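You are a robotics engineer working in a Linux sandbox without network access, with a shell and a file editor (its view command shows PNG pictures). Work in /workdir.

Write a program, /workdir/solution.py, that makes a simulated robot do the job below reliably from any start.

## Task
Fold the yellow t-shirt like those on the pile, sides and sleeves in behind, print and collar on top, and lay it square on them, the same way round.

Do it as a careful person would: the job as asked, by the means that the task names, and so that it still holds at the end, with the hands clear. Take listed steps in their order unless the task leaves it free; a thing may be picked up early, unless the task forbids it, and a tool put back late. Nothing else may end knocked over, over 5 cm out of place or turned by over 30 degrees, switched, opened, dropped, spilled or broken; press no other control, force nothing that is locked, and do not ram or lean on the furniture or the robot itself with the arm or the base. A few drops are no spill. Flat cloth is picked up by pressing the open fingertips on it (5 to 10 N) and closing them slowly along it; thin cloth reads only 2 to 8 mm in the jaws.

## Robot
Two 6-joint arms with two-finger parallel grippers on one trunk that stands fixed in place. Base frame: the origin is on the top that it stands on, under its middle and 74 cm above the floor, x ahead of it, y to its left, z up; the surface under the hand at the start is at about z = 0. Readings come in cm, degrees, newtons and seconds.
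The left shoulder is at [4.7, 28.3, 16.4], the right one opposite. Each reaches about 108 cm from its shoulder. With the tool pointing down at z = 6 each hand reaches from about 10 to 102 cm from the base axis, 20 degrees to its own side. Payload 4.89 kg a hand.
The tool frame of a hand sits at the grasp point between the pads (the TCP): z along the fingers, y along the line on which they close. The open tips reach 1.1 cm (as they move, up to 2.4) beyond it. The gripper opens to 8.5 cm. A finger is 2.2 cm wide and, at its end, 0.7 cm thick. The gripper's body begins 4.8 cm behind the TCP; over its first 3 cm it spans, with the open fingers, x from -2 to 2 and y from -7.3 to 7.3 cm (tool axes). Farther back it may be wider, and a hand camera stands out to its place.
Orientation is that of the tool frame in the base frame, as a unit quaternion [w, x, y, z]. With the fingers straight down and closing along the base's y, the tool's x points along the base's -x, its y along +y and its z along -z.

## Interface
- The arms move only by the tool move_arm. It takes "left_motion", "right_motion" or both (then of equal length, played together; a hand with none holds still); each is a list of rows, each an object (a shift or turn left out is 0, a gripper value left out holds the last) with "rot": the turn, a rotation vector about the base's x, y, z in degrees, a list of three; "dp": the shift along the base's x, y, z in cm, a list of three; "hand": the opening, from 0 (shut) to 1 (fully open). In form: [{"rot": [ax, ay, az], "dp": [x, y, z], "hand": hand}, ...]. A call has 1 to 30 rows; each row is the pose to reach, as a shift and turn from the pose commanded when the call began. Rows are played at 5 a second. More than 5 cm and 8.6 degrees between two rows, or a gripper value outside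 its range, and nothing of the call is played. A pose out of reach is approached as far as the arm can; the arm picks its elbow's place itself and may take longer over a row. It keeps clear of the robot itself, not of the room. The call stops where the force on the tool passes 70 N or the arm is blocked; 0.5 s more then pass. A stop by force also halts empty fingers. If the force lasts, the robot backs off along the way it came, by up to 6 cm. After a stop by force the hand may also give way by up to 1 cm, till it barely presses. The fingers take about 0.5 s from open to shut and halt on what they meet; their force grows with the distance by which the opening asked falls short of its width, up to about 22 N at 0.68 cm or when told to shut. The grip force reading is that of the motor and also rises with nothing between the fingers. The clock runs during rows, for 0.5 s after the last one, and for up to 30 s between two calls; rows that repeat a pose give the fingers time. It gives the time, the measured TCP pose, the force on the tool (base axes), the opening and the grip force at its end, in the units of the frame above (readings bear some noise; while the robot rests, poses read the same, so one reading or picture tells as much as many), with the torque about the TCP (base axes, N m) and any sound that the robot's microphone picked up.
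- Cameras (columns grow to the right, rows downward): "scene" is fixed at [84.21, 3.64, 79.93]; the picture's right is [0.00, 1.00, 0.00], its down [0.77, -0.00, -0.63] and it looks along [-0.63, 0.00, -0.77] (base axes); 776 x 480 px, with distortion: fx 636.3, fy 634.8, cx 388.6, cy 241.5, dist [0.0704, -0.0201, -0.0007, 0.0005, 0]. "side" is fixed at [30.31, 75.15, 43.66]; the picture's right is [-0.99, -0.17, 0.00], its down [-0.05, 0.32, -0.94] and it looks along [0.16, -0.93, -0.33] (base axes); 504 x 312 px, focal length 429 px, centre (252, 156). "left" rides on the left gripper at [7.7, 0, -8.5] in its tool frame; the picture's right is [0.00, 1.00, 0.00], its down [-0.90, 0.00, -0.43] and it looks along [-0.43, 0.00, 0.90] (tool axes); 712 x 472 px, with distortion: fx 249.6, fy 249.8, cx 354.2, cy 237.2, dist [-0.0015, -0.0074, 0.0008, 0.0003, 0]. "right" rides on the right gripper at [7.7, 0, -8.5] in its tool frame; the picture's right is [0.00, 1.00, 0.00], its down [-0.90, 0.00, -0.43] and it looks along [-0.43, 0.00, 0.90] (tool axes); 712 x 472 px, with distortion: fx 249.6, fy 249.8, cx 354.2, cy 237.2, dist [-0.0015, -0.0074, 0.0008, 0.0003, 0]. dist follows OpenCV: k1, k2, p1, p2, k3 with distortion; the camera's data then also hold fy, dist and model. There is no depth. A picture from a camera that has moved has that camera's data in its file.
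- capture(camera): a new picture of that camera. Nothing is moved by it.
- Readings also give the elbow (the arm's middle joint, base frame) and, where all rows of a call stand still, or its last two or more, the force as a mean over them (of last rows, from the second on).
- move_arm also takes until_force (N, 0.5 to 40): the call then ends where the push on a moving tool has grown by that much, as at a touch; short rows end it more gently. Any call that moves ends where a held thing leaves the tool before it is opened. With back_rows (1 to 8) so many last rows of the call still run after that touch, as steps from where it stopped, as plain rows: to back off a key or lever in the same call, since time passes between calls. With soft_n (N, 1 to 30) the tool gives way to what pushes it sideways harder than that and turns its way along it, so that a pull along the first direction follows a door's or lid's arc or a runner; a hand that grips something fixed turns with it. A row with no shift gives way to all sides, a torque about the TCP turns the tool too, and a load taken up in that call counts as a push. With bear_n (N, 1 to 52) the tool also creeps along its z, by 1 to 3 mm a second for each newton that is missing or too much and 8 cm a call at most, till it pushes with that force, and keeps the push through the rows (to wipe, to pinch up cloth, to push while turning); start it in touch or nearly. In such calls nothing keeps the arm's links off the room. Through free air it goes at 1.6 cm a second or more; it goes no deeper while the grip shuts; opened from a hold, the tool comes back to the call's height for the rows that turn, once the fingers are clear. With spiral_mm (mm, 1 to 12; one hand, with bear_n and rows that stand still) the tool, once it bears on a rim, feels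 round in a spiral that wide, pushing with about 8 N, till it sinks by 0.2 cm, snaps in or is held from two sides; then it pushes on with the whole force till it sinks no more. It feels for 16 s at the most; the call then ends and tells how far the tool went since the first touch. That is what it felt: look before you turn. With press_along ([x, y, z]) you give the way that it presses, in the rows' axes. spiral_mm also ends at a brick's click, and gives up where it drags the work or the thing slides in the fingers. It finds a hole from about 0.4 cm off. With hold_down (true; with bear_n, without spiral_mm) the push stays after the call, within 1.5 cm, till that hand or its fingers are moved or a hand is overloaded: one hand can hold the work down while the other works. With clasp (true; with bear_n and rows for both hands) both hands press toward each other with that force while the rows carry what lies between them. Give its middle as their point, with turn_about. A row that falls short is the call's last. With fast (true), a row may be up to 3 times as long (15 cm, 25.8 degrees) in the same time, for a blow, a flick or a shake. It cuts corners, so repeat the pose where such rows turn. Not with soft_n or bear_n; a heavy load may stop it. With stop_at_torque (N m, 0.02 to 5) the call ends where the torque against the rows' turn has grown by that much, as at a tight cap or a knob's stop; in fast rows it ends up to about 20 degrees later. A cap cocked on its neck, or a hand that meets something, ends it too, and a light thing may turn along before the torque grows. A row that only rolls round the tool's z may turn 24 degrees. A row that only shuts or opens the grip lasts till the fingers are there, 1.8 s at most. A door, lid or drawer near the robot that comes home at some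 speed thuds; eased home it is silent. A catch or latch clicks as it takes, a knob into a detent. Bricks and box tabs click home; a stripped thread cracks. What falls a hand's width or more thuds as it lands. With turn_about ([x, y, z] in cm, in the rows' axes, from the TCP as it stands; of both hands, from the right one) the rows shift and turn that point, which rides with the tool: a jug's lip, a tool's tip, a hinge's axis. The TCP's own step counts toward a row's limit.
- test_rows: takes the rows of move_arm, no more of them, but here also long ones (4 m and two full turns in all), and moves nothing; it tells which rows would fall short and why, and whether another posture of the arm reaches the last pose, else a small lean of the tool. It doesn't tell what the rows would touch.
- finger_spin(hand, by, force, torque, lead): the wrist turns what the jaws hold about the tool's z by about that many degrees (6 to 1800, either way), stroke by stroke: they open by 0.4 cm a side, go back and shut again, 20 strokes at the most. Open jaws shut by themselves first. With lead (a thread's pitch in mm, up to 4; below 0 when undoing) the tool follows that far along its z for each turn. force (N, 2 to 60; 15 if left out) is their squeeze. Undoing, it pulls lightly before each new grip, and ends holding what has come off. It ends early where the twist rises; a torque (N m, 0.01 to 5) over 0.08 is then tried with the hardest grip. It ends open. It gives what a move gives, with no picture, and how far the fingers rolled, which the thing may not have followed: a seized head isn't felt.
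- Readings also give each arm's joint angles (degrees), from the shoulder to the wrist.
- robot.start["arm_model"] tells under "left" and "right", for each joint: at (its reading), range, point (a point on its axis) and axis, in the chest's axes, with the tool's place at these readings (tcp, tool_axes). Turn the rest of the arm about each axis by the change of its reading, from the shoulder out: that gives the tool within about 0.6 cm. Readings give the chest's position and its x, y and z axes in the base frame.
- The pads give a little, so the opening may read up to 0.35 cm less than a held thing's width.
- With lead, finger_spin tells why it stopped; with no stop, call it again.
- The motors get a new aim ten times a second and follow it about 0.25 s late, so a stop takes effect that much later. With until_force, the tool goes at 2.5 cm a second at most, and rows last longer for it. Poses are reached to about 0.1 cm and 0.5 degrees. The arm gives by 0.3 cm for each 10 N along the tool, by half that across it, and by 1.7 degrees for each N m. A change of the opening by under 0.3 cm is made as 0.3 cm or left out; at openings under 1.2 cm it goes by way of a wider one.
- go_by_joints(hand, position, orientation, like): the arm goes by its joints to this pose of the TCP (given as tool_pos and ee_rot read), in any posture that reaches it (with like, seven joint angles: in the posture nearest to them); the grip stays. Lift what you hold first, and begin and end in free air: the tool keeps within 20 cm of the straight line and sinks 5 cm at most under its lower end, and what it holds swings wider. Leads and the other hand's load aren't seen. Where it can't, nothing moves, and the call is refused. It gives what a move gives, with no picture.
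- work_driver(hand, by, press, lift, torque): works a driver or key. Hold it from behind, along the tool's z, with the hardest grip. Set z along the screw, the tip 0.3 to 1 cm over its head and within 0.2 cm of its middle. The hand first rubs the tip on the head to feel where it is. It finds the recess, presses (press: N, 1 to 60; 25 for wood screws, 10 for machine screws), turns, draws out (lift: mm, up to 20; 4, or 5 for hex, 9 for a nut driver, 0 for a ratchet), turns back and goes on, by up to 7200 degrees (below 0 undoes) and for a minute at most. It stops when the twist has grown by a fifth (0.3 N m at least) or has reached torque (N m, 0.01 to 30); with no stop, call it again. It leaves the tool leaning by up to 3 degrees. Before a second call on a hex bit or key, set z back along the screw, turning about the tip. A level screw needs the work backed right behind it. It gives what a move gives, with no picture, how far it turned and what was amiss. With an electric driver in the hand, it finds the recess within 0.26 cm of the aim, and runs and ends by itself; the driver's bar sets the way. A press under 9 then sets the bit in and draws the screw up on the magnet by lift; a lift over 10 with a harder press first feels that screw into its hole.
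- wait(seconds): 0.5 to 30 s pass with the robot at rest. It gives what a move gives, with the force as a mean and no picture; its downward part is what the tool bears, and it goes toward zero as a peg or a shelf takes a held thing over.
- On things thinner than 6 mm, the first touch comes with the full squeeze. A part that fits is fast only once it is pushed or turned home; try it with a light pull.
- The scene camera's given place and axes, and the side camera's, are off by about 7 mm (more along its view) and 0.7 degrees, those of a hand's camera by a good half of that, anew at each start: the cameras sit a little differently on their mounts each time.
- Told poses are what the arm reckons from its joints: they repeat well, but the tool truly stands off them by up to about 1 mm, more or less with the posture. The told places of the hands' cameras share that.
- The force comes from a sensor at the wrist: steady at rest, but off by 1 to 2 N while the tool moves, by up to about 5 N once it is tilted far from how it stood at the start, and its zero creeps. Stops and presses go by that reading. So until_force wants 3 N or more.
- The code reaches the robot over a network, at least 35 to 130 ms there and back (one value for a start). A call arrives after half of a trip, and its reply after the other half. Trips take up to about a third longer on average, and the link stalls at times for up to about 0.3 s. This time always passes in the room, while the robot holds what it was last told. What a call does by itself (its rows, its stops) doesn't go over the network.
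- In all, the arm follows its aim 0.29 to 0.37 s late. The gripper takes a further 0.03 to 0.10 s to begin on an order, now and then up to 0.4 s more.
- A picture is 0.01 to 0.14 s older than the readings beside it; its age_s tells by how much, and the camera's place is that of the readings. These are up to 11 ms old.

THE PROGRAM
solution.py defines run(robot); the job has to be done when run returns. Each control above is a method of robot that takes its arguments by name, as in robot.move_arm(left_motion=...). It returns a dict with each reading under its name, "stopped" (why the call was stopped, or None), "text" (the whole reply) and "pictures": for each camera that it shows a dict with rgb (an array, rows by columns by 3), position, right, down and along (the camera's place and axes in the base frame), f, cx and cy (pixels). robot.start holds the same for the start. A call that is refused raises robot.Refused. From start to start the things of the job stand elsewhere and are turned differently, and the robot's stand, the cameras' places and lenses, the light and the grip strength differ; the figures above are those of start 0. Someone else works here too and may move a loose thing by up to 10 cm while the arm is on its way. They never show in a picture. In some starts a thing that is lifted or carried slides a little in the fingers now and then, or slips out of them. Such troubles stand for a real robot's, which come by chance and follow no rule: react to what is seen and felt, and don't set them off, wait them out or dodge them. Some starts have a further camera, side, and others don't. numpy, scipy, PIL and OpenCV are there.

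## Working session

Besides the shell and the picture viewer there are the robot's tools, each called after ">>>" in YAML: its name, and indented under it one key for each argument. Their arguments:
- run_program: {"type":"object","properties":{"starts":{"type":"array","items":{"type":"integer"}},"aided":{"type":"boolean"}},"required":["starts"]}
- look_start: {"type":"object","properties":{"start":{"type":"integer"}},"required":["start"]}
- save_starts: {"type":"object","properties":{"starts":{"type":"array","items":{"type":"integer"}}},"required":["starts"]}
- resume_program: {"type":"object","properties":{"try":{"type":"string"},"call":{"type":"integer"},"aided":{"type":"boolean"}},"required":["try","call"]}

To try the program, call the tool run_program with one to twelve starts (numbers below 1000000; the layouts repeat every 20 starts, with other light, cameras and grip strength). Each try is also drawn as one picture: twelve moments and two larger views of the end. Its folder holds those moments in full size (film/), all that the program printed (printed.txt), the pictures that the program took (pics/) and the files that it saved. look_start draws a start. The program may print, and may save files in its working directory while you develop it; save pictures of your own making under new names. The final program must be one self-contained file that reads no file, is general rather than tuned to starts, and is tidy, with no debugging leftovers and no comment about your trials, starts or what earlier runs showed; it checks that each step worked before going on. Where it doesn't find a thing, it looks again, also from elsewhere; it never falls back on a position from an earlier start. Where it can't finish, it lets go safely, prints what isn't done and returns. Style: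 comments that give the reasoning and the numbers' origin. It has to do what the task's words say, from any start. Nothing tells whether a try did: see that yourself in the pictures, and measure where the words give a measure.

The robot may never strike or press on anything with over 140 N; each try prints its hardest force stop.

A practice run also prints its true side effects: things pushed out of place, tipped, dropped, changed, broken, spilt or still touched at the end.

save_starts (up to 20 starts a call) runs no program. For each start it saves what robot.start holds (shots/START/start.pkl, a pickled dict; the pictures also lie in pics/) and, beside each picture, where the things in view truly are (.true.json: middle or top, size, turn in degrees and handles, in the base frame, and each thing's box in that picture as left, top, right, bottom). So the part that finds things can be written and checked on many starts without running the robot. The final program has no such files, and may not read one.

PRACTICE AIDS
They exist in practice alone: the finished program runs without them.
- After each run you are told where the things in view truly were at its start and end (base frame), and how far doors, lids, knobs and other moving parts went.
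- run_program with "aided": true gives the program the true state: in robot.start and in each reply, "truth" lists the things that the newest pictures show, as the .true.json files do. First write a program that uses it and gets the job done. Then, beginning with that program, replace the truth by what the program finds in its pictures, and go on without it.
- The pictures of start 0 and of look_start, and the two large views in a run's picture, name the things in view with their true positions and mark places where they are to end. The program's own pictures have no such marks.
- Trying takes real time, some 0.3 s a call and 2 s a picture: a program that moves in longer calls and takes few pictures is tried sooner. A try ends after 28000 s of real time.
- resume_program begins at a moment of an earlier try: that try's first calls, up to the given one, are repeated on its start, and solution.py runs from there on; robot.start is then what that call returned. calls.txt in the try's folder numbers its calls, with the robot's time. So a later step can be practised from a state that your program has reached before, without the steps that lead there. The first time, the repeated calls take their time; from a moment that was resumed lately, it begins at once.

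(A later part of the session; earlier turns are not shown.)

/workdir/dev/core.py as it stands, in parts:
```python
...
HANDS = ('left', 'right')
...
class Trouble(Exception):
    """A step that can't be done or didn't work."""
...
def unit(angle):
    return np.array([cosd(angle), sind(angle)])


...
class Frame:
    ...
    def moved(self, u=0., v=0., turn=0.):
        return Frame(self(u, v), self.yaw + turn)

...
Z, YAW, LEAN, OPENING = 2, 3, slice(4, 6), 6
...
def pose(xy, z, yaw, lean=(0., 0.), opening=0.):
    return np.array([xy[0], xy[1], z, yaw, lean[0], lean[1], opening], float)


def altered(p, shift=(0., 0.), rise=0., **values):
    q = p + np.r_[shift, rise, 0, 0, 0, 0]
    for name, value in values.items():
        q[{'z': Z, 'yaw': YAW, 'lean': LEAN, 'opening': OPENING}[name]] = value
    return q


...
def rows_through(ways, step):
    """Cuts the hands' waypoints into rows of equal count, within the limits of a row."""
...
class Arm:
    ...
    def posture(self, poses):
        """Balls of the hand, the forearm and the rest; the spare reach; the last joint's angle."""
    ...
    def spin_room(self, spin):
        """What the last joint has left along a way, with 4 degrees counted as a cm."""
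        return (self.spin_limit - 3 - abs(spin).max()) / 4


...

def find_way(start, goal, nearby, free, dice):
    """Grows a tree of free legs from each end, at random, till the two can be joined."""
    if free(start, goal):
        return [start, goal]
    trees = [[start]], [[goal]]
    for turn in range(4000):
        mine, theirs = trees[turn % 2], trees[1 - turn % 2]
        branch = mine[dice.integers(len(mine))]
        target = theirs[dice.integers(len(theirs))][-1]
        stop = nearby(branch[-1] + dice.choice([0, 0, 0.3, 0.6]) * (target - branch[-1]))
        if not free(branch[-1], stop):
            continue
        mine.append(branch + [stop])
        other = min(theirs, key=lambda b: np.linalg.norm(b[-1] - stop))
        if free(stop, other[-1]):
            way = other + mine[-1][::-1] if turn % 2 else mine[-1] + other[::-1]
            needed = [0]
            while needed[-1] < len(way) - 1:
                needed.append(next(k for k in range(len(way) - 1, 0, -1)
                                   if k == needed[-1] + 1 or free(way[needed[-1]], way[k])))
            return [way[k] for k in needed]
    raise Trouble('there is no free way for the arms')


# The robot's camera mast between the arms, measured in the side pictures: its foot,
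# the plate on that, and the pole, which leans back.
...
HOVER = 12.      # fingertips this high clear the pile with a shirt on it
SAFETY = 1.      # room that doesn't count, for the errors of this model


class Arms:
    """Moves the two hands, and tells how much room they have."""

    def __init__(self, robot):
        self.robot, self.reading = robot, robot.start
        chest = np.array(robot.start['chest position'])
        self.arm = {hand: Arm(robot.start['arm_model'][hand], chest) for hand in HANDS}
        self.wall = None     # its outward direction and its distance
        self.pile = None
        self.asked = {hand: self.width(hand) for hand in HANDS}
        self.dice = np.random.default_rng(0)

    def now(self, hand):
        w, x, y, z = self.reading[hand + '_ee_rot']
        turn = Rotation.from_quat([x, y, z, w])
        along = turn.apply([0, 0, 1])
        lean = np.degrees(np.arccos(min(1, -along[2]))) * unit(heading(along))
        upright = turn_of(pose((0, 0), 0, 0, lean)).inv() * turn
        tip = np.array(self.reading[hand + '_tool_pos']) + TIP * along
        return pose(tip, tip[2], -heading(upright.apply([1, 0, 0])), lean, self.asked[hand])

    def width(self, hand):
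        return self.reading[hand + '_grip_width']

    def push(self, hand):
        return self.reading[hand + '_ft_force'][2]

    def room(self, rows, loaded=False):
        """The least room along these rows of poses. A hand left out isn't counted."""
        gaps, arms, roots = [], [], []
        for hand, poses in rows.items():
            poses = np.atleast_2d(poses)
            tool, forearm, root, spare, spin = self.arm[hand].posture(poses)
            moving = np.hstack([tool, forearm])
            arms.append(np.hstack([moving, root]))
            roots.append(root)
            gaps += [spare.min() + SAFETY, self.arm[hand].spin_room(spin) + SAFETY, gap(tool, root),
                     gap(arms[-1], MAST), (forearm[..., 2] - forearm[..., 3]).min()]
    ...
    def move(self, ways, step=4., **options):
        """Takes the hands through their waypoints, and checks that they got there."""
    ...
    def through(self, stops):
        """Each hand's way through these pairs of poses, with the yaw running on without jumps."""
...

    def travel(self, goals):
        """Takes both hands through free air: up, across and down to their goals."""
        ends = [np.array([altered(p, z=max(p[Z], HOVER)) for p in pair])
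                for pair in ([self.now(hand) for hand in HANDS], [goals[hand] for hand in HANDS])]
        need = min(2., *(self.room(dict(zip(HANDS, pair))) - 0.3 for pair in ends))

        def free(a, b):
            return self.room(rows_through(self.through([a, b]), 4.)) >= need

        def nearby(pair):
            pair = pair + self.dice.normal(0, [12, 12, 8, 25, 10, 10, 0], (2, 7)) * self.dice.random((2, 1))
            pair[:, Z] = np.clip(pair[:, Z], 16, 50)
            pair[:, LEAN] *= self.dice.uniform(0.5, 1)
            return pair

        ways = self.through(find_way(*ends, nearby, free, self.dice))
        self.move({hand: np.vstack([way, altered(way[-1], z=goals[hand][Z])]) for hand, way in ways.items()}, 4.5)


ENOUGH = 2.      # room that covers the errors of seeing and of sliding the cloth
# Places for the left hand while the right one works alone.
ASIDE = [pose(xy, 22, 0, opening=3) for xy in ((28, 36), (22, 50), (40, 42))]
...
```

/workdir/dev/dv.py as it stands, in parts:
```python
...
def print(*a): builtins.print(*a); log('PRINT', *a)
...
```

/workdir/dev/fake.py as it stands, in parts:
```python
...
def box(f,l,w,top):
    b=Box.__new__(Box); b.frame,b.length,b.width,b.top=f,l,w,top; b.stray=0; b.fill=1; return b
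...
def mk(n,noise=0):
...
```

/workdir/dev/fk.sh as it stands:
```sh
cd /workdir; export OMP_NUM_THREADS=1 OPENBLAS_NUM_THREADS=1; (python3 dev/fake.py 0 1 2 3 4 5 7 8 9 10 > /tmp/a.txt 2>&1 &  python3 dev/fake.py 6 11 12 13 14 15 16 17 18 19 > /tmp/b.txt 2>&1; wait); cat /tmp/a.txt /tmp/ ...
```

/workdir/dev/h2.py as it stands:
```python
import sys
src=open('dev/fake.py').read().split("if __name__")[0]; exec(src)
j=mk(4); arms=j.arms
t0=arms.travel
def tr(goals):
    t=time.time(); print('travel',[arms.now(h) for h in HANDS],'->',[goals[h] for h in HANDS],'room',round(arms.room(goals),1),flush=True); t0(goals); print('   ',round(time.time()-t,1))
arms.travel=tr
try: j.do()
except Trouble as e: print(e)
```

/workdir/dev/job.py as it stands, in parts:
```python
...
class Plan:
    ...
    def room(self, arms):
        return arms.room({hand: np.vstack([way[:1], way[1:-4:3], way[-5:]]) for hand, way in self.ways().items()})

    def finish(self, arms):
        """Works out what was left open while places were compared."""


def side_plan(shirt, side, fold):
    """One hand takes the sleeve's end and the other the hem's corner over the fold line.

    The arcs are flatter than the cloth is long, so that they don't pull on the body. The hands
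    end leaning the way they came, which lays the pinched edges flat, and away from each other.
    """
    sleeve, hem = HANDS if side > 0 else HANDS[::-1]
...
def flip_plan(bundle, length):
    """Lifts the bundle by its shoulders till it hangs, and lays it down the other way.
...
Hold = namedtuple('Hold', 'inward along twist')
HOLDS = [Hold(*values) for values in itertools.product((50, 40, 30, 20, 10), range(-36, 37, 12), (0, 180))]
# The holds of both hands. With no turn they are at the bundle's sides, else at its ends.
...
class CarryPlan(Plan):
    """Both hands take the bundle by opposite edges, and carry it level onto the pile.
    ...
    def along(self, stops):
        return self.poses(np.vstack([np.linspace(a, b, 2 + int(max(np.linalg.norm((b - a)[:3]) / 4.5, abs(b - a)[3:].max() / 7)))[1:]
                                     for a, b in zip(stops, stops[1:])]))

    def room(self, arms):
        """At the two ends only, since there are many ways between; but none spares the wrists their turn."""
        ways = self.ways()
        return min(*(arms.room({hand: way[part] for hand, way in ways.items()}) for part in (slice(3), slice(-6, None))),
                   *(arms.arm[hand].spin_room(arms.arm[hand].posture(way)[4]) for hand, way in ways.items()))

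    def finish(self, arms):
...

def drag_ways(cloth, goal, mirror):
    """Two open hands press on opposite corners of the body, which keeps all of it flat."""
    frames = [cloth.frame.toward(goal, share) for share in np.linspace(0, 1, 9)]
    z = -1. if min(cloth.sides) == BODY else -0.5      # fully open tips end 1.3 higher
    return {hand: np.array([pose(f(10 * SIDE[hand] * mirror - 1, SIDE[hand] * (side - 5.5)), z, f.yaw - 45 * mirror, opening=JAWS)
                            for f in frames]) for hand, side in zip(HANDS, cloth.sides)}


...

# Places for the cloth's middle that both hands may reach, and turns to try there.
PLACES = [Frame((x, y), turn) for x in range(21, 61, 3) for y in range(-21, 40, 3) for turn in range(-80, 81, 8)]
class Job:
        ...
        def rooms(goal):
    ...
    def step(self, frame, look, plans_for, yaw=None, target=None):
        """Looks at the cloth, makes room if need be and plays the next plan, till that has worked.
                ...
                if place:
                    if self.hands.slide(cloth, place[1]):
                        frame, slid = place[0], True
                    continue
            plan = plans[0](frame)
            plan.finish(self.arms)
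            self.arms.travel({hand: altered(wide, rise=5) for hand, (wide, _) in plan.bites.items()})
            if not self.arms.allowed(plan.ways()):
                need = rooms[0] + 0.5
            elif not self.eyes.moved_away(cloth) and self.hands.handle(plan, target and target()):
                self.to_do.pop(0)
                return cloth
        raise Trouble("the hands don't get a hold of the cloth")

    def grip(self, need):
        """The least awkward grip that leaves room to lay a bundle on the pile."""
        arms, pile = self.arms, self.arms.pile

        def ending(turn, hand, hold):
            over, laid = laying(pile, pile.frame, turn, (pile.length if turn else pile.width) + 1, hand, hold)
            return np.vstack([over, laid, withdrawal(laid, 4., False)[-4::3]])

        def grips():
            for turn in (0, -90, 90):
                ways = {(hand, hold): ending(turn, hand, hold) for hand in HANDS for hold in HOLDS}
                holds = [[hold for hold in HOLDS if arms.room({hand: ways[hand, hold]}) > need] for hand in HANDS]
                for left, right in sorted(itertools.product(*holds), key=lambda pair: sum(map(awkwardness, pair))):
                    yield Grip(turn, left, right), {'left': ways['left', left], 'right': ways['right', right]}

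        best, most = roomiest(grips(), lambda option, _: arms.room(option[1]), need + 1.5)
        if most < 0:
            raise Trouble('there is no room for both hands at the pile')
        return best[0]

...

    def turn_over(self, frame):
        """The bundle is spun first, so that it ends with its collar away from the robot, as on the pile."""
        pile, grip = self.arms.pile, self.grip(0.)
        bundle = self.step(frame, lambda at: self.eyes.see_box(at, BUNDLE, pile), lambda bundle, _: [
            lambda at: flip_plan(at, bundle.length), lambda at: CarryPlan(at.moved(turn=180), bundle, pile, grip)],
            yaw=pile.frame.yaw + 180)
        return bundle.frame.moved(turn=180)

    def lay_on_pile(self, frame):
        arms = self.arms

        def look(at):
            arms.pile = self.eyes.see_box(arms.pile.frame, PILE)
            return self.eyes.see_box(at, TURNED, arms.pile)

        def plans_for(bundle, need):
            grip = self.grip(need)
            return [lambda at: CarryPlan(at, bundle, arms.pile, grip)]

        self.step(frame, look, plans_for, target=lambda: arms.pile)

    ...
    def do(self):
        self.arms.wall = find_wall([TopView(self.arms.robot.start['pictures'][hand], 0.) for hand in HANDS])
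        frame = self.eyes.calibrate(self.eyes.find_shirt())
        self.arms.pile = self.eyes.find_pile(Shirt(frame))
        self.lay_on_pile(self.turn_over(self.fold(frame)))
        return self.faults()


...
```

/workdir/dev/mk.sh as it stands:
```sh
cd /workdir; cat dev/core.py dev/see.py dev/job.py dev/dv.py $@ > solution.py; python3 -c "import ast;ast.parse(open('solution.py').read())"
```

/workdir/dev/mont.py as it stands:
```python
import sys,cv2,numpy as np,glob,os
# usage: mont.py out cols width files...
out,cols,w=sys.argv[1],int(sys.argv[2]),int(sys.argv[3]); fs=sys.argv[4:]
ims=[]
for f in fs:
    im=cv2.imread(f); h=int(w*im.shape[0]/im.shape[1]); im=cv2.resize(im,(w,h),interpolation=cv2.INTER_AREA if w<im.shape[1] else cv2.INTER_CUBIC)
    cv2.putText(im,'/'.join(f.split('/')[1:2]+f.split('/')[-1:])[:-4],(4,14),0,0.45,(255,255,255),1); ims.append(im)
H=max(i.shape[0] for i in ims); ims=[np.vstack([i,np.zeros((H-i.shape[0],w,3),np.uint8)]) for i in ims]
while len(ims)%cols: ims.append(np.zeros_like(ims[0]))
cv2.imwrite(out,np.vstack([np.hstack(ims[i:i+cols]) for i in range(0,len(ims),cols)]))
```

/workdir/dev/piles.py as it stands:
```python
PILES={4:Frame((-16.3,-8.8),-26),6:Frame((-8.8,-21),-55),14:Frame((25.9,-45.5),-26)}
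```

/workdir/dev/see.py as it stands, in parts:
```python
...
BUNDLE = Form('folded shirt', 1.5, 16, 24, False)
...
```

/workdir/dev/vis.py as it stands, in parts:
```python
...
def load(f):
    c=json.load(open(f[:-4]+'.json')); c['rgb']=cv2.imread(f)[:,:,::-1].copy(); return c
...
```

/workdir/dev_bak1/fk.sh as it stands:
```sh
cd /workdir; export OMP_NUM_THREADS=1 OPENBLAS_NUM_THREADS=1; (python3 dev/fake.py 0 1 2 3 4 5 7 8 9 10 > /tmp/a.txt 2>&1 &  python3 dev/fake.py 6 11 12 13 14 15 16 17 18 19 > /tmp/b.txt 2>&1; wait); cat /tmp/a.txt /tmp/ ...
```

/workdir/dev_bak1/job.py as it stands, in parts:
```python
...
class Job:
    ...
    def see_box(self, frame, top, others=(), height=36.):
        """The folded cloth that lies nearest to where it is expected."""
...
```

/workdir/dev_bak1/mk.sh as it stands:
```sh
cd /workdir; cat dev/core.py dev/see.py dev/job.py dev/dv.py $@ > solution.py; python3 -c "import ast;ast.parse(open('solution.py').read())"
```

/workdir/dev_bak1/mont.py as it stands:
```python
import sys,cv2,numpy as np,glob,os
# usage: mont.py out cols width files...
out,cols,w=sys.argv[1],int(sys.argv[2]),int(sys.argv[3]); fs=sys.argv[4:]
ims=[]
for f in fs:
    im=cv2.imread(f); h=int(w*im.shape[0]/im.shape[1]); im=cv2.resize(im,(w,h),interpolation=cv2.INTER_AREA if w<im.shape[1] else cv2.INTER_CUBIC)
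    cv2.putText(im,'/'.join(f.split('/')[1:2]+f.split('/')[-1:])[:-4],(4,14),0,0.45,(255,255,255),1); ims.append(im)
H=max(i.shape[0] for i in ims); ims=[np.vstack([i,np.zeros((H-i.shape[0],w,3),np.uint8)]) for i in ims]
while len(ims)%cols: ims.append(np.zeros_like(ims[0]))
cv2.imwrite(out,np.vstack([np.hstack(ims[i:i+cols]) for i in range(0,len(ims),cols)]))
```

```bash
cd /workdir && ls shots/4/pics shots/6/pics runs/022_start4/pics runs/022_start6/pics | tr '\n' ' '; python3 - <<'E'
import pickle
s=pickle.load(open('shots/4/start.pkl','rb')); print(s['arm_model']['right'])
E
python3 dev/mont.py pics/m.png 3 480 shots/4/pics/*_scene.png shots/6/pics/*_scene.png $(ls runs/022_start4/pics/*_right.png | tail -2) $(ls runs/022_start6/pics/*_right.png | tail -2)
```

```text
runs/022_start4/pics: 000_left.json 000_left.png 000_right.json 000_right.png 000_scene.json 000_scene.png 000_side.json 000_side.png 001_scene.json 001_scene.png 002_left.json 002_left.png 003_right.json 003_right.png 004_scene.json 004_scene.png 005_left.json 005_left.png 006_right.json 006_right.png 010_right.json 010_right.png 013_right.json 013_right.png 017_right.json 017_right.png 018_scene.json 018_scene.png  runs/022_start6/pics: 000_left.json 000_left.png 000_right.json 000_right.png 000_scene.json 000_scene.png 000_side.json 000_side.png 001_scene.json 001_scene.png 002_left.json 002_left.png 003_right.json 003_right.png 004_scene.json 004_scene.png 005_left.json 005_left.png 006_right.json 006_right.png 009_right.json 009_right.png 013_right.json 013_right.png 014_scene.json 014_scene.png  shots/4/pics: 000_left.json 000_left.png 000_left.true.json 000_right.json 000_right.png 000_right.true.json 000_scene.json 000_scene.png 000_scene.true.json 000_side.json 000_side.png 000_side.true.json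  shots/6/pics: 000_left.json 000_left.png 000_left.true.json 000_right.json 000_right.png 000_right.true.json 000_scene.json 000_scene.png 000_scene.true.json 000_side.json 000_side.png 000_side.true.json {'at': [27.5, 5.69, 0.0, 84.99, 90.67, 90.05, 27.55], 'range': [[-170.0, 170.0], [-95.0, 112.0], [0.0, 0.0], [2.0, 164.0], [-66.0, 273.0], [-170.0, 170.0], [-175.0, 175.0]], 'point': [[6.0, -42.0, 0.0], [-0.37, -29.76, 0.0], [-0.37, -29.76, 0.0], [9.42, -39.43, 42.29], [44.18, -21.33, 41.83], [38.32, -10.07, 41.83], [47.19, -5.46, 31.83]], 'axis': [[0.0, 0.0, 1.0], [-0.4617, 0.887, 0.0], [0.0, 0.0, 0.0], [-0.4617, 0.887, 0.0], [0.4617, -0.887, 0.0], [-0.887, -0.4617, 0.0001], [0.0003, -0.0008, -1.0]], 'slides': [False, False, False, False, False, False, False], 'tcp': [47.2, -5.47, 17.63], 'tool_axes': [[-1.0, 0.0008, -0.0003], [0.0008, 1.0, -0.0008], [0.0003, -0.0008, -1.0]]}
```

View /workdir/pics/m.png

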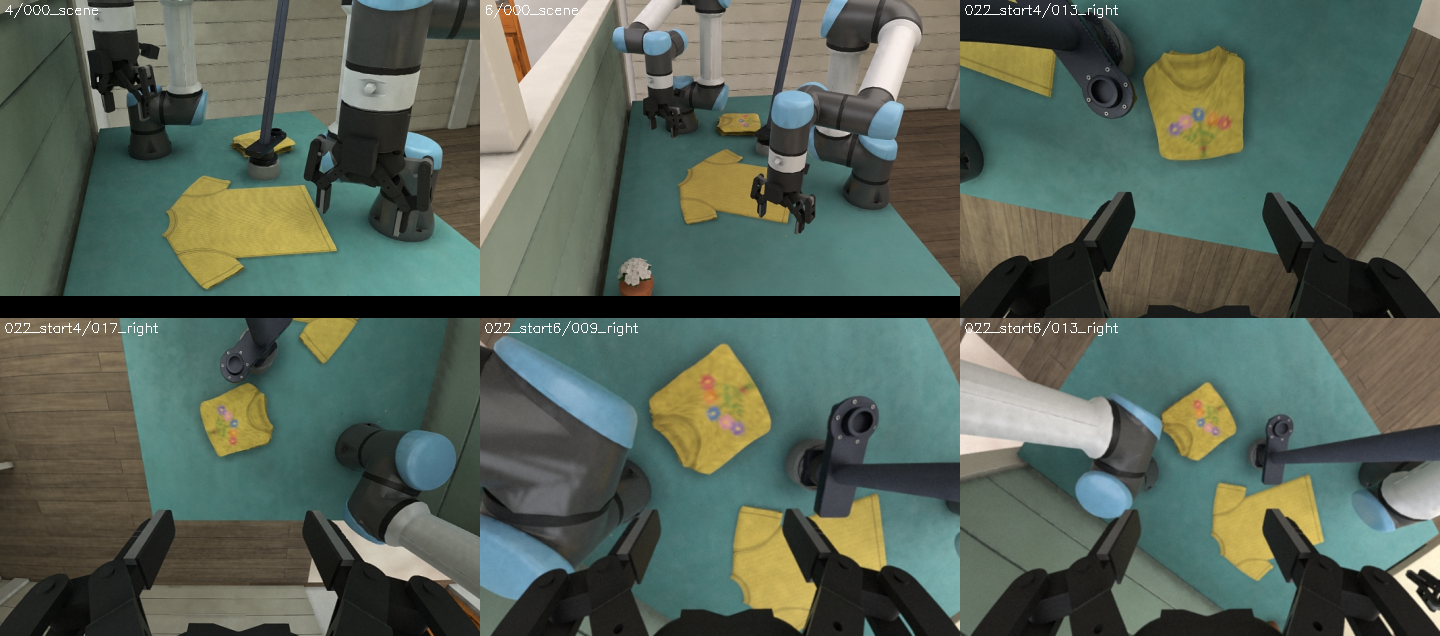

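```bash
cd /workdir && cat > dev/h3.py <<'E'
import sys
src=open('dev/fake.py').read().split("if __name__")[0]; exec(src)
for n in (4,6):
    j=mk(n); arms=j.arms; pile=arms.pile=box(j.eyes.P,18.,16.35,4.1)
    print(n,'wall',arms.wall,'bases',[arms.arm[h].base for h in HANDS], vars(arms.arm['right']))
    b=arms.arm['right'].base
    for z in (12,20,30):
        print('z',z)
        for a in range(80,125,10):
            best=[]
            for lean in (0,15,30):
                r=[(arms.room({'right':pose(b[:2]+R*unit(a),z,a+90,lean*unit(a),3)}),R) for R in range(16,50)]
                best.append('%5.1f@%d'%max(r))
            print('   ',a,*best)
E
OMP_NUM_THREADS=1 python3 dev/h3.py; grep -h "wall" runs/022_start[46]/log.txt | head; python3 dev/mont.py pics/m.png 2 600 shots/4/pics/*_side.png shots/6/pics/*_side.png
```

```text
4 wall (array([ 0.7, -0.7]), 52.89158723275364) bases [array([ 6. , 42. , 16.4]), array([  6. , -42. ,  16.4])] {'base': array([  6. , -42. ,  16.4]), 'shoulder_out': 13.798349283773018, 'wrist_out': 13.427157487287236, 'upper': 42.50076094438787, 'fore': 39.192846286025215, 'link': 9.996449369651204, 'tool': 24.199999999999996, 'spin_limit': 175.0}
z 12
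    80   9.7@27   6.7@32   4.3@49
    90   6.5@24   5.7@30   1.4@36
    100   3.2@21   4.4@27   1.5@36
    110   2.2@33   1.8@37   1.5@38
    120   2.3@35   1.8@49   1.9@41
z 20
    80  10.1@26  10.1@33   9.2@49
    90   7.0@23   7.0@30   6.2@35
    100   4.4@20   4.2@27   4.3@33
    110   1.5@18   1.7@24   2.0@31
    120   0.8@48   0.1@49   0.3@29
z 30
    80  11.3@49  10.1@33  10.3@39
    90   7.2@23   7.1@30   7.3@36
    100   4.6@20   4.5@27   4.3@33
    110   2.1@18   1.7@25   2.3@31
    120   0.6@16   0.3@23   0.3@29
6 wall (array([ 0.7, -0.7]), 57.98275605729677) bases [array([ 6. , 42. , 16.4]), array([  6. , -42. ,  16.4])] {'base': array([  6. , -42. ,  16.4]), 'shoulder_out': 13.804185973751858, 'wrist_out': 13.437740243551225, 'upper': 42.500001367424275, 'fore': 39.19320604390511, 'link': 9.999024952464111, 'tool': 24.210000000000004, 'spin_limit': 175.0}
z 12
    80   9.7@27   6.7@32   4.3@49
    90   8.7@26   5.7@30   1.4@36
    100   6.9@26   5.7@30   1.5@36
    110   4.8@30   4.3@33   2.3@37
    120   4.5@32   3.9@36   3.7@39
z 20
    80  12.6@28  10.7@33   9.2@49
    90  10.3@26   8.4@31   6.3@35
    100   7.0@23   6.7@29   4.3@33
    110   3.8@20   3.7@27   4.3@33
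    120   3.2@34   2.3@38   1.9@41
z 30
    80  13.8@30  13.0@49  11.9@41
    90  10.6@26   9.6@32   7.4@37
    100   7.3@23   7.2@30   4.9@34
    110   4.5@20   4.2@27   4.3@33
    120   2.9@34   1.7@39   1.6@31
```

View /workdir/pics/m.png

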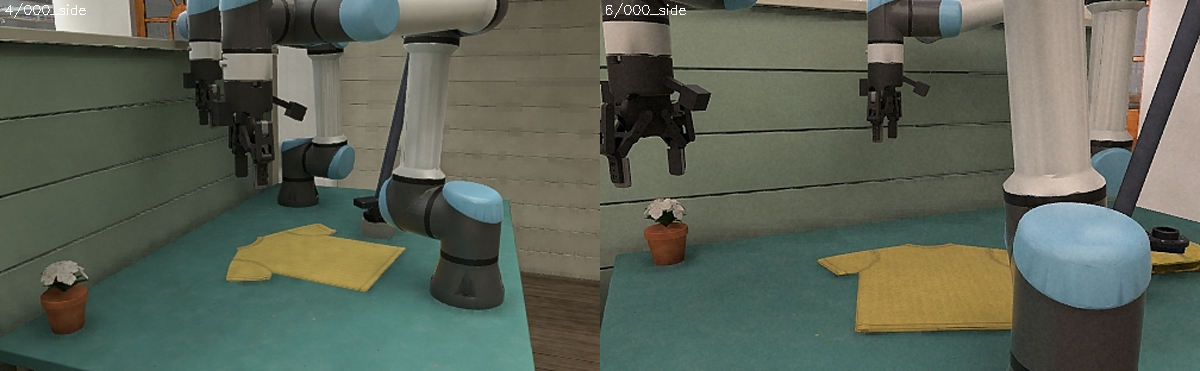

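```bash
cd /workdir && python3 - <<'E'
p='dev/core.py'; s=open(p).read()
a=s.index("def find_way("); b=s.index("# The robot's camera mast")
s=s[:a]+'''SAFETY = 1.      # room that doesn't count, for the errors of this model
ENOUGH = 2.      # room that covers the errors of seeing and of sliding the cloth


def roomiest(options, room, enough=ENOUGH):
    """The first of the options with enough room, or else the one with the most; and that room.

    room also gets the most found so far, so that it can give up early.
    """
    best, most = None, -SAFETY
    for option in options:
        left = room(option, most)
        if left > most:
            best, most = option, left
        if most >= enough:
            break
    return best, most


def find_way(start, goal, nearby, room, dice):
    """Grows a tree of legs from each end, at random, till the two can be joined.

    room tells the least room on a leg. The longer the search takes, the less of it will do.
    """
    def free(a, b):
        return room(a, b) >= need

    need = min(ENOUGH, room(start, start) - 0.3, room(goal, goal) - 0.3)
    if free(start, goal):
        return [start, goal]
    trees = [[start]], [[goal]]
    for turn, need in enumerate(np.linspace(need, min(need, 0), 8000)):
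        mine, theirs = trees[turn % 2], trees[1 - turn % 2]
        target = theirs[dice.integers(len(theirs))][-1]
        picks = [mine[k] for k in dice.integers(len(mine), size=dice.choice([1, 4, 30]))]
        branch = min(picks, key=lambda b: np.linalg.norm(b[-1] - target))
        stop = nearby(branch[-1] + dice.choice([0, 0, 0.1, 0.3, 0.6]) * (target - branch[-1]))
        if not free(branch[-1], stop):
            continue
        mine.append(branch + [stop])
        other = min(theirs, key=lambda b: np.linalg.norm(b[-1] - stop))
        if free(stop, other[-1]):
            way = other + mine[-1][::-1] if turn % 2 else mine[-1] + other[::-1]
            needed = [0]
            while needed[-1] < len(way) - 1:
                needed.append(next(k for k in range(len(way) - 1, 0, -1)
                                   if k == needed[-1] + 1 or free(way[needed[-1]], way[k])))
            return [way[k] for k in needed]
    raise Trouble('there is no free way for the arms')


'''+s[b:]
s=s.replace("SAFETY = 1.      # room that doesn't count, for the errors of this model\n\n\nclass Arms","\n\nclass Arms").replace("on it\n\n\n\nclass Arms","on it\n\n\nclass Arms")
a=s.index("    def travel(self, goals):")
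s=s[:a]+'''    def travel(self, goals):
        """Takes both hands through free air: up, across and down to their goals."""
        start, goal = (np.array([altered(p, z=max(p[Z], HOVER)) for p in pair])
                       for pair in ([self.now(hand) for hand in HANDS], [goals[hand] for hand in HANDS]))
        goal[:, YAW] = [way[-1, YAW] for way in self.through([start, goal]).values()]

        def nearby(pair):
            pair = pair + self.dice.normal(0, [12, 12, 8, 25, 12, 12, 0], (2, 7)) * self.dice.random((2, 1)) ** 2
            pair[:, Z], pair[:, LEAN] = np.clip(pair[:, Z], HOVER, 50), np.clip(pair[:, LEAN], -45, 45)
            return pair

        def room(a, b):
            return self.room(rows_through(self.through([a, b]), 4.))

        ways = self.through(find_way(start, goal, nearby, room, self.dice))
        self.move({hand: np.vstack([way, altered(way[-1], z=goals[hand][Z])]) for hand, way in ways.items()}, 4.5)


# Places for the left hand while the right one works alone.
ASIDE = [pose(xy, 22, 0, opening=3) for xy in ((28, 36), (22, 50), (40, 42))]
'''
open(p,'w').write(s)

p='dev/job.py'; s=open(p).read()
a=s.index("    def finish(self, arms):\n        need"); b=s.index("def drag_ways")
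s=s[:a]+'''    def finish(self, arms):
        def nearby(state):
            state = state + arms.dice.normal(0, [8, 8, 3, 15, 8, 12, 8, 12]) * arms.dice.random()
            state[Z], state[4:] = np.clip(state[Z], self.ends[0][Z], 25), np.clip(state[4:], [10, -40] * 2, [55, 40] * 2)
            return state

        self.legs[1] = self.along(find_way(*self.ends, nearby, lambda *leg: arms.room(self.along(leg), loaded=True), arms.dice))


'''+s[b:]
s=s.replace('''        def grips():
            for turn in (0, -90, 90):
                ways = {(hand, hold): ending(turn, hand, hold) for hand in HANDS for hold in HOLDS}
                holds = [[hold for hold in HOLDS if arms.room({hand: ways[hand, hold]}) > need] for hand in HANDS]
''','''        def usable(turn, hand, hold):
            # The wrist turns on the way from in front of the robot, where the bundle is picked up.
            way = ending(turn, hand, hold)
            spin = arms.arm[hand].posture(np.linspace(altered(way[0], FRONT - pile.frame.origin), way[0], 9))[4]
            return min(arms.room({hand: way}), arms.arm[hand].spin_room(spin)) > need

        def grips():
            for turn in (0, -90, 90):
                ways = {(hand, hold): ending(turn, hand, hold) for hand in HANDS for hold in HOLDS}
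                holds = [[hold for hold in HOLDS if usable(turn, hand, hold)] for hand in HANDS]
''')
s=s.replace("# Places for the cloth's middle that both","FRONT = np.array([40., 0.])      # where both hands have the most room\n# Places for the cloth's middle that both")
open(p,'w').write(s)
E
export OMP_NUM_THREADS=1; (timeout 550 python3 dev/h2.py > /tmp/a.txt 2>&1 & timeout 550 python3 dev/fake.py 6 > /tmp/b.txt 2>&1; wait); cut -c1-250 /tmp/a.txt | tail -30; cat /tmp/b.txt
```

```text
travel [array([28., 36., 22.,  0., -0.,  0.,  3.]), array([ 45. ,   4.6,  34.1, -12.9,  -7.8,   1.8,   8.5])] -> [array([52. , 25.2,  4.9, 18.1,  0. ,  0. ,  3.7]), array([ 25.1,  23.7,   4.9, -12.9,   0. ,   0. ,   3.5])] room 2.1
    0.1
travel [array([ 44.7,  -0.3,  12. , -43.9,  -9.3,   8.9,   2.9]), array([ 22.2,  10.9,  12. , -12.9,   0. ,   0. ,   2.9])] -> [array([28., 36., 22.,  0.,  0.,  0.,  3.]), array([ 45. ,   4.6,  34.1, -12.9,  -7.8,   1.8,   8.5])] room 3.3
    0.2
travel [array([28., 36., 22., -0., -0.,  0.,  3.]), array([ 45. ,   4.6,  34.1, -12.9,  -7.8,   1.8,   8.5])] -> [array([29. , 11.4,  5. , 32.1,  0. ,  0. ,  8.5]), array([45.6, -5.3,  5. , 32.1,  0. ,  0. ,  8.5])] room 0.4
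    0.0
travel [array([ 24.3,  14.1,  12. , -15.9,  -0. ,   0. ,   8.5]), array([ 23. ,  -9.5,  12. , -15.9,   0. ,  -0. ,   8.5])] -> [array([28., 36., 22.,  0.,  0.,  0.,  3.]), array([ 30. ,  -2.3,  34.1, -60.9,  -3.9,   7. ,   8.5])] room 7.5
    0.0
travel [array([28., 36., 22.,  0., -0.,  0.,  3.]), array([ 30. ,  -2.3,  34.1, -60.9,  -3.9,   7. ,   8.5])] -> [array([  6.2,  11.4,   4.9, -60.9,   0. ,   0. ,   3.5]), array([ 12.2, -14.8,   4.9, -91.9,   0. ,   0. ,   3.7])] room 3.7
    0.0
travel [array([ 17.6,  17.8,  12. , -60.9,  -0. ,   0. ,   2.9]), array([ 34.7,  -0.8,  12. , -29.9, -11.1,   6.4,   2.9])] -> [array([28., 36., 22.,  0.,  0.,  0.,  3.]), array([ 30. ,  -2.3,  34.1, -60.9,  -3.9,   7. ,   8.5])] room 7.5
    0.0
travel [array([28., 36., 22.,  0., -0., -0.,  3.]), array([ 30. ,  -2.3,  34.1, -60.9,  -3.9,   7. ,   8.5])] -> [array([  24.4,   22. ,    4.9, -150.9,    0. ,    0. ,    3.8]), array([12.2, 15.2,  4.9, 29.1,  0. ,  0. ,  3.8])] room 0.7
    0.0
travel [array([  41.5,   -8.7,   12. , -150.9,    0. ,    0. ,    2.9]), array([ 29.3, -15.5,  12. ,  29.1,   0. ,   0. ,   2.9])] -> [array([28., 36., 22.,  0.,  0.,  0.,  3.]), array([ 31.5, -11.4,  24.1, -90.9,   0.1,   8. ,   8.5])] room 4.2
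    0.0
travel [array([28., 36., 22.,  0., -0., -0.,  3.]), array([ 31.5, -11.4,  24.1, -90.9,   0.1,   8. ,   8.5])] -> [array([28., 36., 22.,  0.,  0.,  0.,  3.]), array([31.6, -5.3,  5. , 99.6,  0. ,  0. ,  8.5])] room 7.5
    0.0
travel [array([28., 36., 22.,  0., -0., -0.,  3.]), array([33. ,  6. , 12. , 10.5, -0. , -0. ,  8.5])] -> [array([28., 36., 22.,  0.,  0.,  0.,  3.]), array([38.3,  9.1, 24.1, 30. , -6.9, -4. ,  8.5])] room 7.5
    0.0
travel [array([28., 36., 22.,  0., -0., -0.,  3.]), array([38.3,  9.1, 24.1, 30. , -6.9, -4. ,  8.5])] -> [array([ 23.3,   8.5,   6. , 300. ,  21.7,  12.5,   8.1]), array([ 30.3,  -3.7,   6. , 480. ,  21.7,  12.5,   8.1])] room 2.4
    0.0
travel [array([ 38.6,  17.3,  12. , -60. ,  -0. ,   0. ,   2.9]), array([ 45.6,   5.2,  12. , 120. ,   0. ,  -0. ,   2.9])] -> [array([28., 36., 22.,  0.,  0.,  0.,  3.]), array([ -22.1,  -10.8,   24.1, -161. ,    7.6,    2.6,    8.5])] room 5.2
    13.0
travel [array([28., 36., 22.,  0., -0., -0.,  3.]), array([ -22.1,  -10.8,   24.1, -161. ,    7.6,    2.6,    8.5])] -> [array([28., 36., 22.,  0.,  0.,  0.,  3.]), array([38.3,  9.1, 24.1, 30. , -6.9, -4. ,  8.5])] room 7.5
    9.7
travel [array([28., 36., 22., -0., -0., -0.,  3.]), array([38.3,  9.1, 24.1, 30. , -6.9, -4. ,  8.5])] -> [array([ 39.2,   9.6,   6.7, 300. , -30.3, -17.5,   5.9]), array([ 26.8,   2.4,   6.7, 480. ,  30.3,  17.5,   5.9])] room 7.3
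    0.0
travel [array([  -6.8,  -13.4,   13.1, -116. ,  -27.1,   13.2,    2.9]), array([-25.8,  -4.2,  13.1,  64. ,  27.1, -13.2,   2.9])] -> [array([28., 36., 22.,  0.,  0.,  0.,  3.]), array([ -22.1,  -10.8,   24.1, -161. ,    7.6,    2.6,    8.5])] room 5
    0.1
6 [28.7  4.1] -68 | slide3 none | slide1 [42. 12.] -12 | 2.2 | slide2 [36. 12.] 28 | 1.1 | 2.4 | slide2 [51. 30.] 165 | 1.2 | grip 0 (40, 0, 0) (50, 0, 180) | 1.6 | pot 8 rows 933 cpu 65
```

```bash
cd /workdir && python3 - <<'E'
p='dev/job.py'; s=open(p).read()
s=s.replace('''        """At the two ends only, since there are many ways between; but none spares the wrists their turn."""
        ways = self.ways()
        return min(*(arms.room({hand: way[part] for hand, way in ways.items()}) for part in (slice(3), slice(-6, None))),
''','''        """At the pinch only, since the grip suits the pile and many ways lead there; but all turn the wrists."""
        ways = self.ways()
        return min(arms.room({hand: way[:3] for hand, way in ways.items()}),
''')
s=s.replace("need = rooms[0] + 0.5","need = max(need, self.arms.room(plan.ways())) + 0.5")
s=s.replace("def grip(self, need):","def grip(self, bundle, need):").replace("(pile.length if turn else pile.width) + 1, hand, hold)","bundle.length if turn else bundle.width, hand, hold)")
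s=s.replace("arms.room(option[1]), need + 1.5)","arms.room(option[1]), need + 0.2)")
s=s.replace("range(-36, 37, 12)","range(-40, 41, 8)")
a=s.index("    def turn_over(self, frame):"); b=s.index("    def lay_on_pile")
s=s[:a]+'''    def turn_over(self, frame):
        """The bundle is spun first, so that it ends the same way round as the pile."""
        pile = self.arms.pile

        def plans_for(bundle, _):
            grip = self.grip(bundle, 0.)
            return [lambda at: flip_plan(at, bundle.length), lambda at: CarryPlan(at.moved(turn=180), bundle, pile, grip)]

        bundle = self.step(frame, lambda at: self.eyes.see_box(at, BUNDLE, pile), plans_for, yaw=pile.frame.yaw + 180)
        return bundle.frame.moved(turn=180)

'''+s[b:]
s=s.replace("grip = self.grip(need)","grip = self.grip(bundle, need)")
open(p,'w').write(s)
E
sh dev/fk.sh; sh dev/mk.sh
```

```text
0 [39.1  5.6] 12 | 3.2 | 2.6 | 2.4 | slide2 [48.  9.] 152 | 2.4 | grip 0 (40, 0, 0) (40, 0, 0) | 5.5 | pot 21 rows 708 cpu 2
1 [36.8 14.2] 1 | slide3 [39.  9.] 25 | 2.9 | 2.3 | 2.4 | slide2 [48. 12.] 174 | 2.4 | grip 0 (40, 0, 0) (40, 0, 0) | 6.8 | pot 22 rows 752 cpu 3
2 [46.8 -4.6] 9 | 6.6 | 4.7 | 2.3 | slide2 [51. -3.] 147 | 2.0 | grip 0 (40, 0, 0) (40, 0, 0) | 6.8 | pot 99 rows 712 cpu 2
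3 [32.8 -5.9] 2 | slide3 [39. -6.] -6 | 2.5 | 1.9 | 0.7 | slide2 [42. -6.] -137 | 2.4 | grip 0 (30, 8, 180) (30, 8, 0) | 0.8 | pot 18 rows 780 cpu 6
4 [24.9  7.2] -53 | slide3 none | slide1 [39.  6.] -13 | 3.0 | slide2 [27.  3.] -61 | 2.1 | 0.7 | slide2 [33.  6.] -150 | 2.4 | grip -90 (40, 0, 0) (40, 0, 180) | 1.3 | pot 20 rows 988 cpu 90
5 [43.9 11.2] -2 | slide3 [45.  9.] -2 | 4.3 | 2.1 | 2.4 | slide2 [48.  9.] -160 | 2.4 | grip 0 (40, 8, 180) (40, 0, 0) | 1.2 | pot 99 rows 791 cpu 2
7 [38.  11.8] 1 | slide3 [39.  6.] 9 | 2.7 | 2.9 | 2.4 | slide2 [48.  9.] 176 | 2.4 | grip 0 (40, 0, 0) (40, 0, 0) | 6.1 | pot 23 rows 755 cpu 2
8 [37.8  1.9] 8 | 2.0 | 0.9 | 2.4 | slide2 [48.  3.] -144 | 2.4 | grip 0 (40, 8, 180) (40, 0, 0) | 0.9 | pot 16 rows 706 cpu 2
9 [31.5 -5.4] 8 | slide3 [39. -3.] -0 | 3.2 | 2.2 | 0.9 | slide2 [42. -3.] -137 | 2.4 | grip 0 (40, 8, 180) (40, 0, 0) | 0.7 | pot 15 rows 787 cpu 7
10 [41.6  3.7] 20 | 4.4 | 3.1 | 2.4 | slide2 [48.  6.] 160 | 2.4 | grip 0 (40, 0, 0) (40, 0, 0) | 6.8 | pot 22 rows 714 cpu 2
6 [28.7  4.1] -68 | slide3 none | slide1 [42. 12.] -12 | 2.2 | slide2 [36. 12.] 28 | 1.1 | 2.4 | slide2 [51. 30.] 165 | 1.2 | grip 0 (40, 0, 0) (40, 0, 180) | 1.6 | pot 8 rows 933 cpu 67
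11 [30.  -2.7] -8 | slide3 [39. -3.] 0 | 3.2 | 2.2 | 2.4 | slide2 [45. -3.] 171 | 2.3 | grip 0 (40, 0, 0) (40, 0, 0) | 6.8 | pot 20 rows 765 cpu 4
12 [40.2  9.5] -15 | slide3 [45.  9.] -7 | 4.8 | 2.1 | 2.4 | slide2 [51.  9.] 145 | 2.3 | grip 0 (40, 0, 0) (10, 24, 0) | 0.6 | pot 19 rows 769 cpu 3
13 [32.1 -3.2] -7 | slide3 [39. -3.] -7 | 2.3 | 2.6 | 2.4 | slide2 [45. -6.] 179 | 2.2 | grip 0 (40, 0, 180) (40, 0, 0) | 2.3 | pot 99 rows 786 cpu 2
14 [30.6 -8.4] 7 | slide3 [42. -6.] -1 | 3.0 | 3.3 | 2.4 | slide2 [45. -6.] 154 | 2.4 | grip 0 (50, 16, 0) (30, 16, 0) | -0.7 | pot 17 rows 781 cpu 4
15 [35.7 -1.4] 1 | slide3 [39.  0.] 1 | 2.4 | 2.2 | 2.4 | slide2 [48.  0.] 168 | 2.4 | grip 0 (40, 0, 0) (40, 0, 0) | 6.8 | pot 19 rows 765 cpu 3
16 [34.9 -6.6] -2 | slide3 [39. -6.] -10 | 2.8 | 2.1 | 2.4 | slide2 [48. -9.] -151 | 2.4 | grip 0 (40, 8, 180) (40, 0, 0) | 0.8 | pot 22 rows 783 cpu 3
17 [35.8  1.5] -12 | slide3 [39.  0.] -4 | 2.1 | 3.0 | 2.4 | slide2 [48.  0.] -156 | 2.4 | grip 0 (40, 0, 180) (40, 0, 0) | 0.7 | pot 21 rows 781 cpu 2
18 [38.8 -4. ] -23 | 1.3 | 1.6 | 2.4 | slide2 [45. -9.] -164 | 2.1 | grip 0 (30, 8, 180) (40, 0, 0) | 0.9 | pot 99 rows 738 cpu 2
19 [43.2 -3.5] -9 | 6.1 | 5.8 | 2.4 | slide2 [51. -6.] -143 | 2.4 | grip 0 (40, 0, 0) (40, 0, 0) | 6.8 | pot 99 rows 705 cpu 2
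```

```bash
cd /workdir && sed -i 's/withdrawal(laid, 4., False)\[-4::3\]/withdrawal(laid, 4., False)[-4:]/' dev/job.py && OMP_NUM_THREADS=1 python3 dev/fake.py 14 12 3 && sh dev/mk.sh
```

```text
14 [30.6 -8.4] 7 | slide3 [42. -6.] -1 | 3.0 | 3.3 | 2.4 | slide2 [45. -6.] 154 | 2.4 | grip 0 (50, 16, 0) (30, 16, 0) | -0.7 | pot 17 rows 781 cpu 3
12 [40.2  9.5] -15 | slide3 [45.  9.] -7 | 4.8 | 2.1 | 2.4 | slide2 [51.  9.] 145 | 2.3 | grip 0 (40, 0, 0) (10, 24, 0) | 0.6 | pot 19 rows 769 cpu 2
3 [32.8 -5.9] 2 | slide3 [39. -6.] -6 | 2.5 | 1.9 | 0.7 | slide2 [42. -6.] -137 | 2.4 | grip 0 (30, 8, 180) (30, 8, 0) | 0.8 | pot 18 rows 780 cpu 7
```

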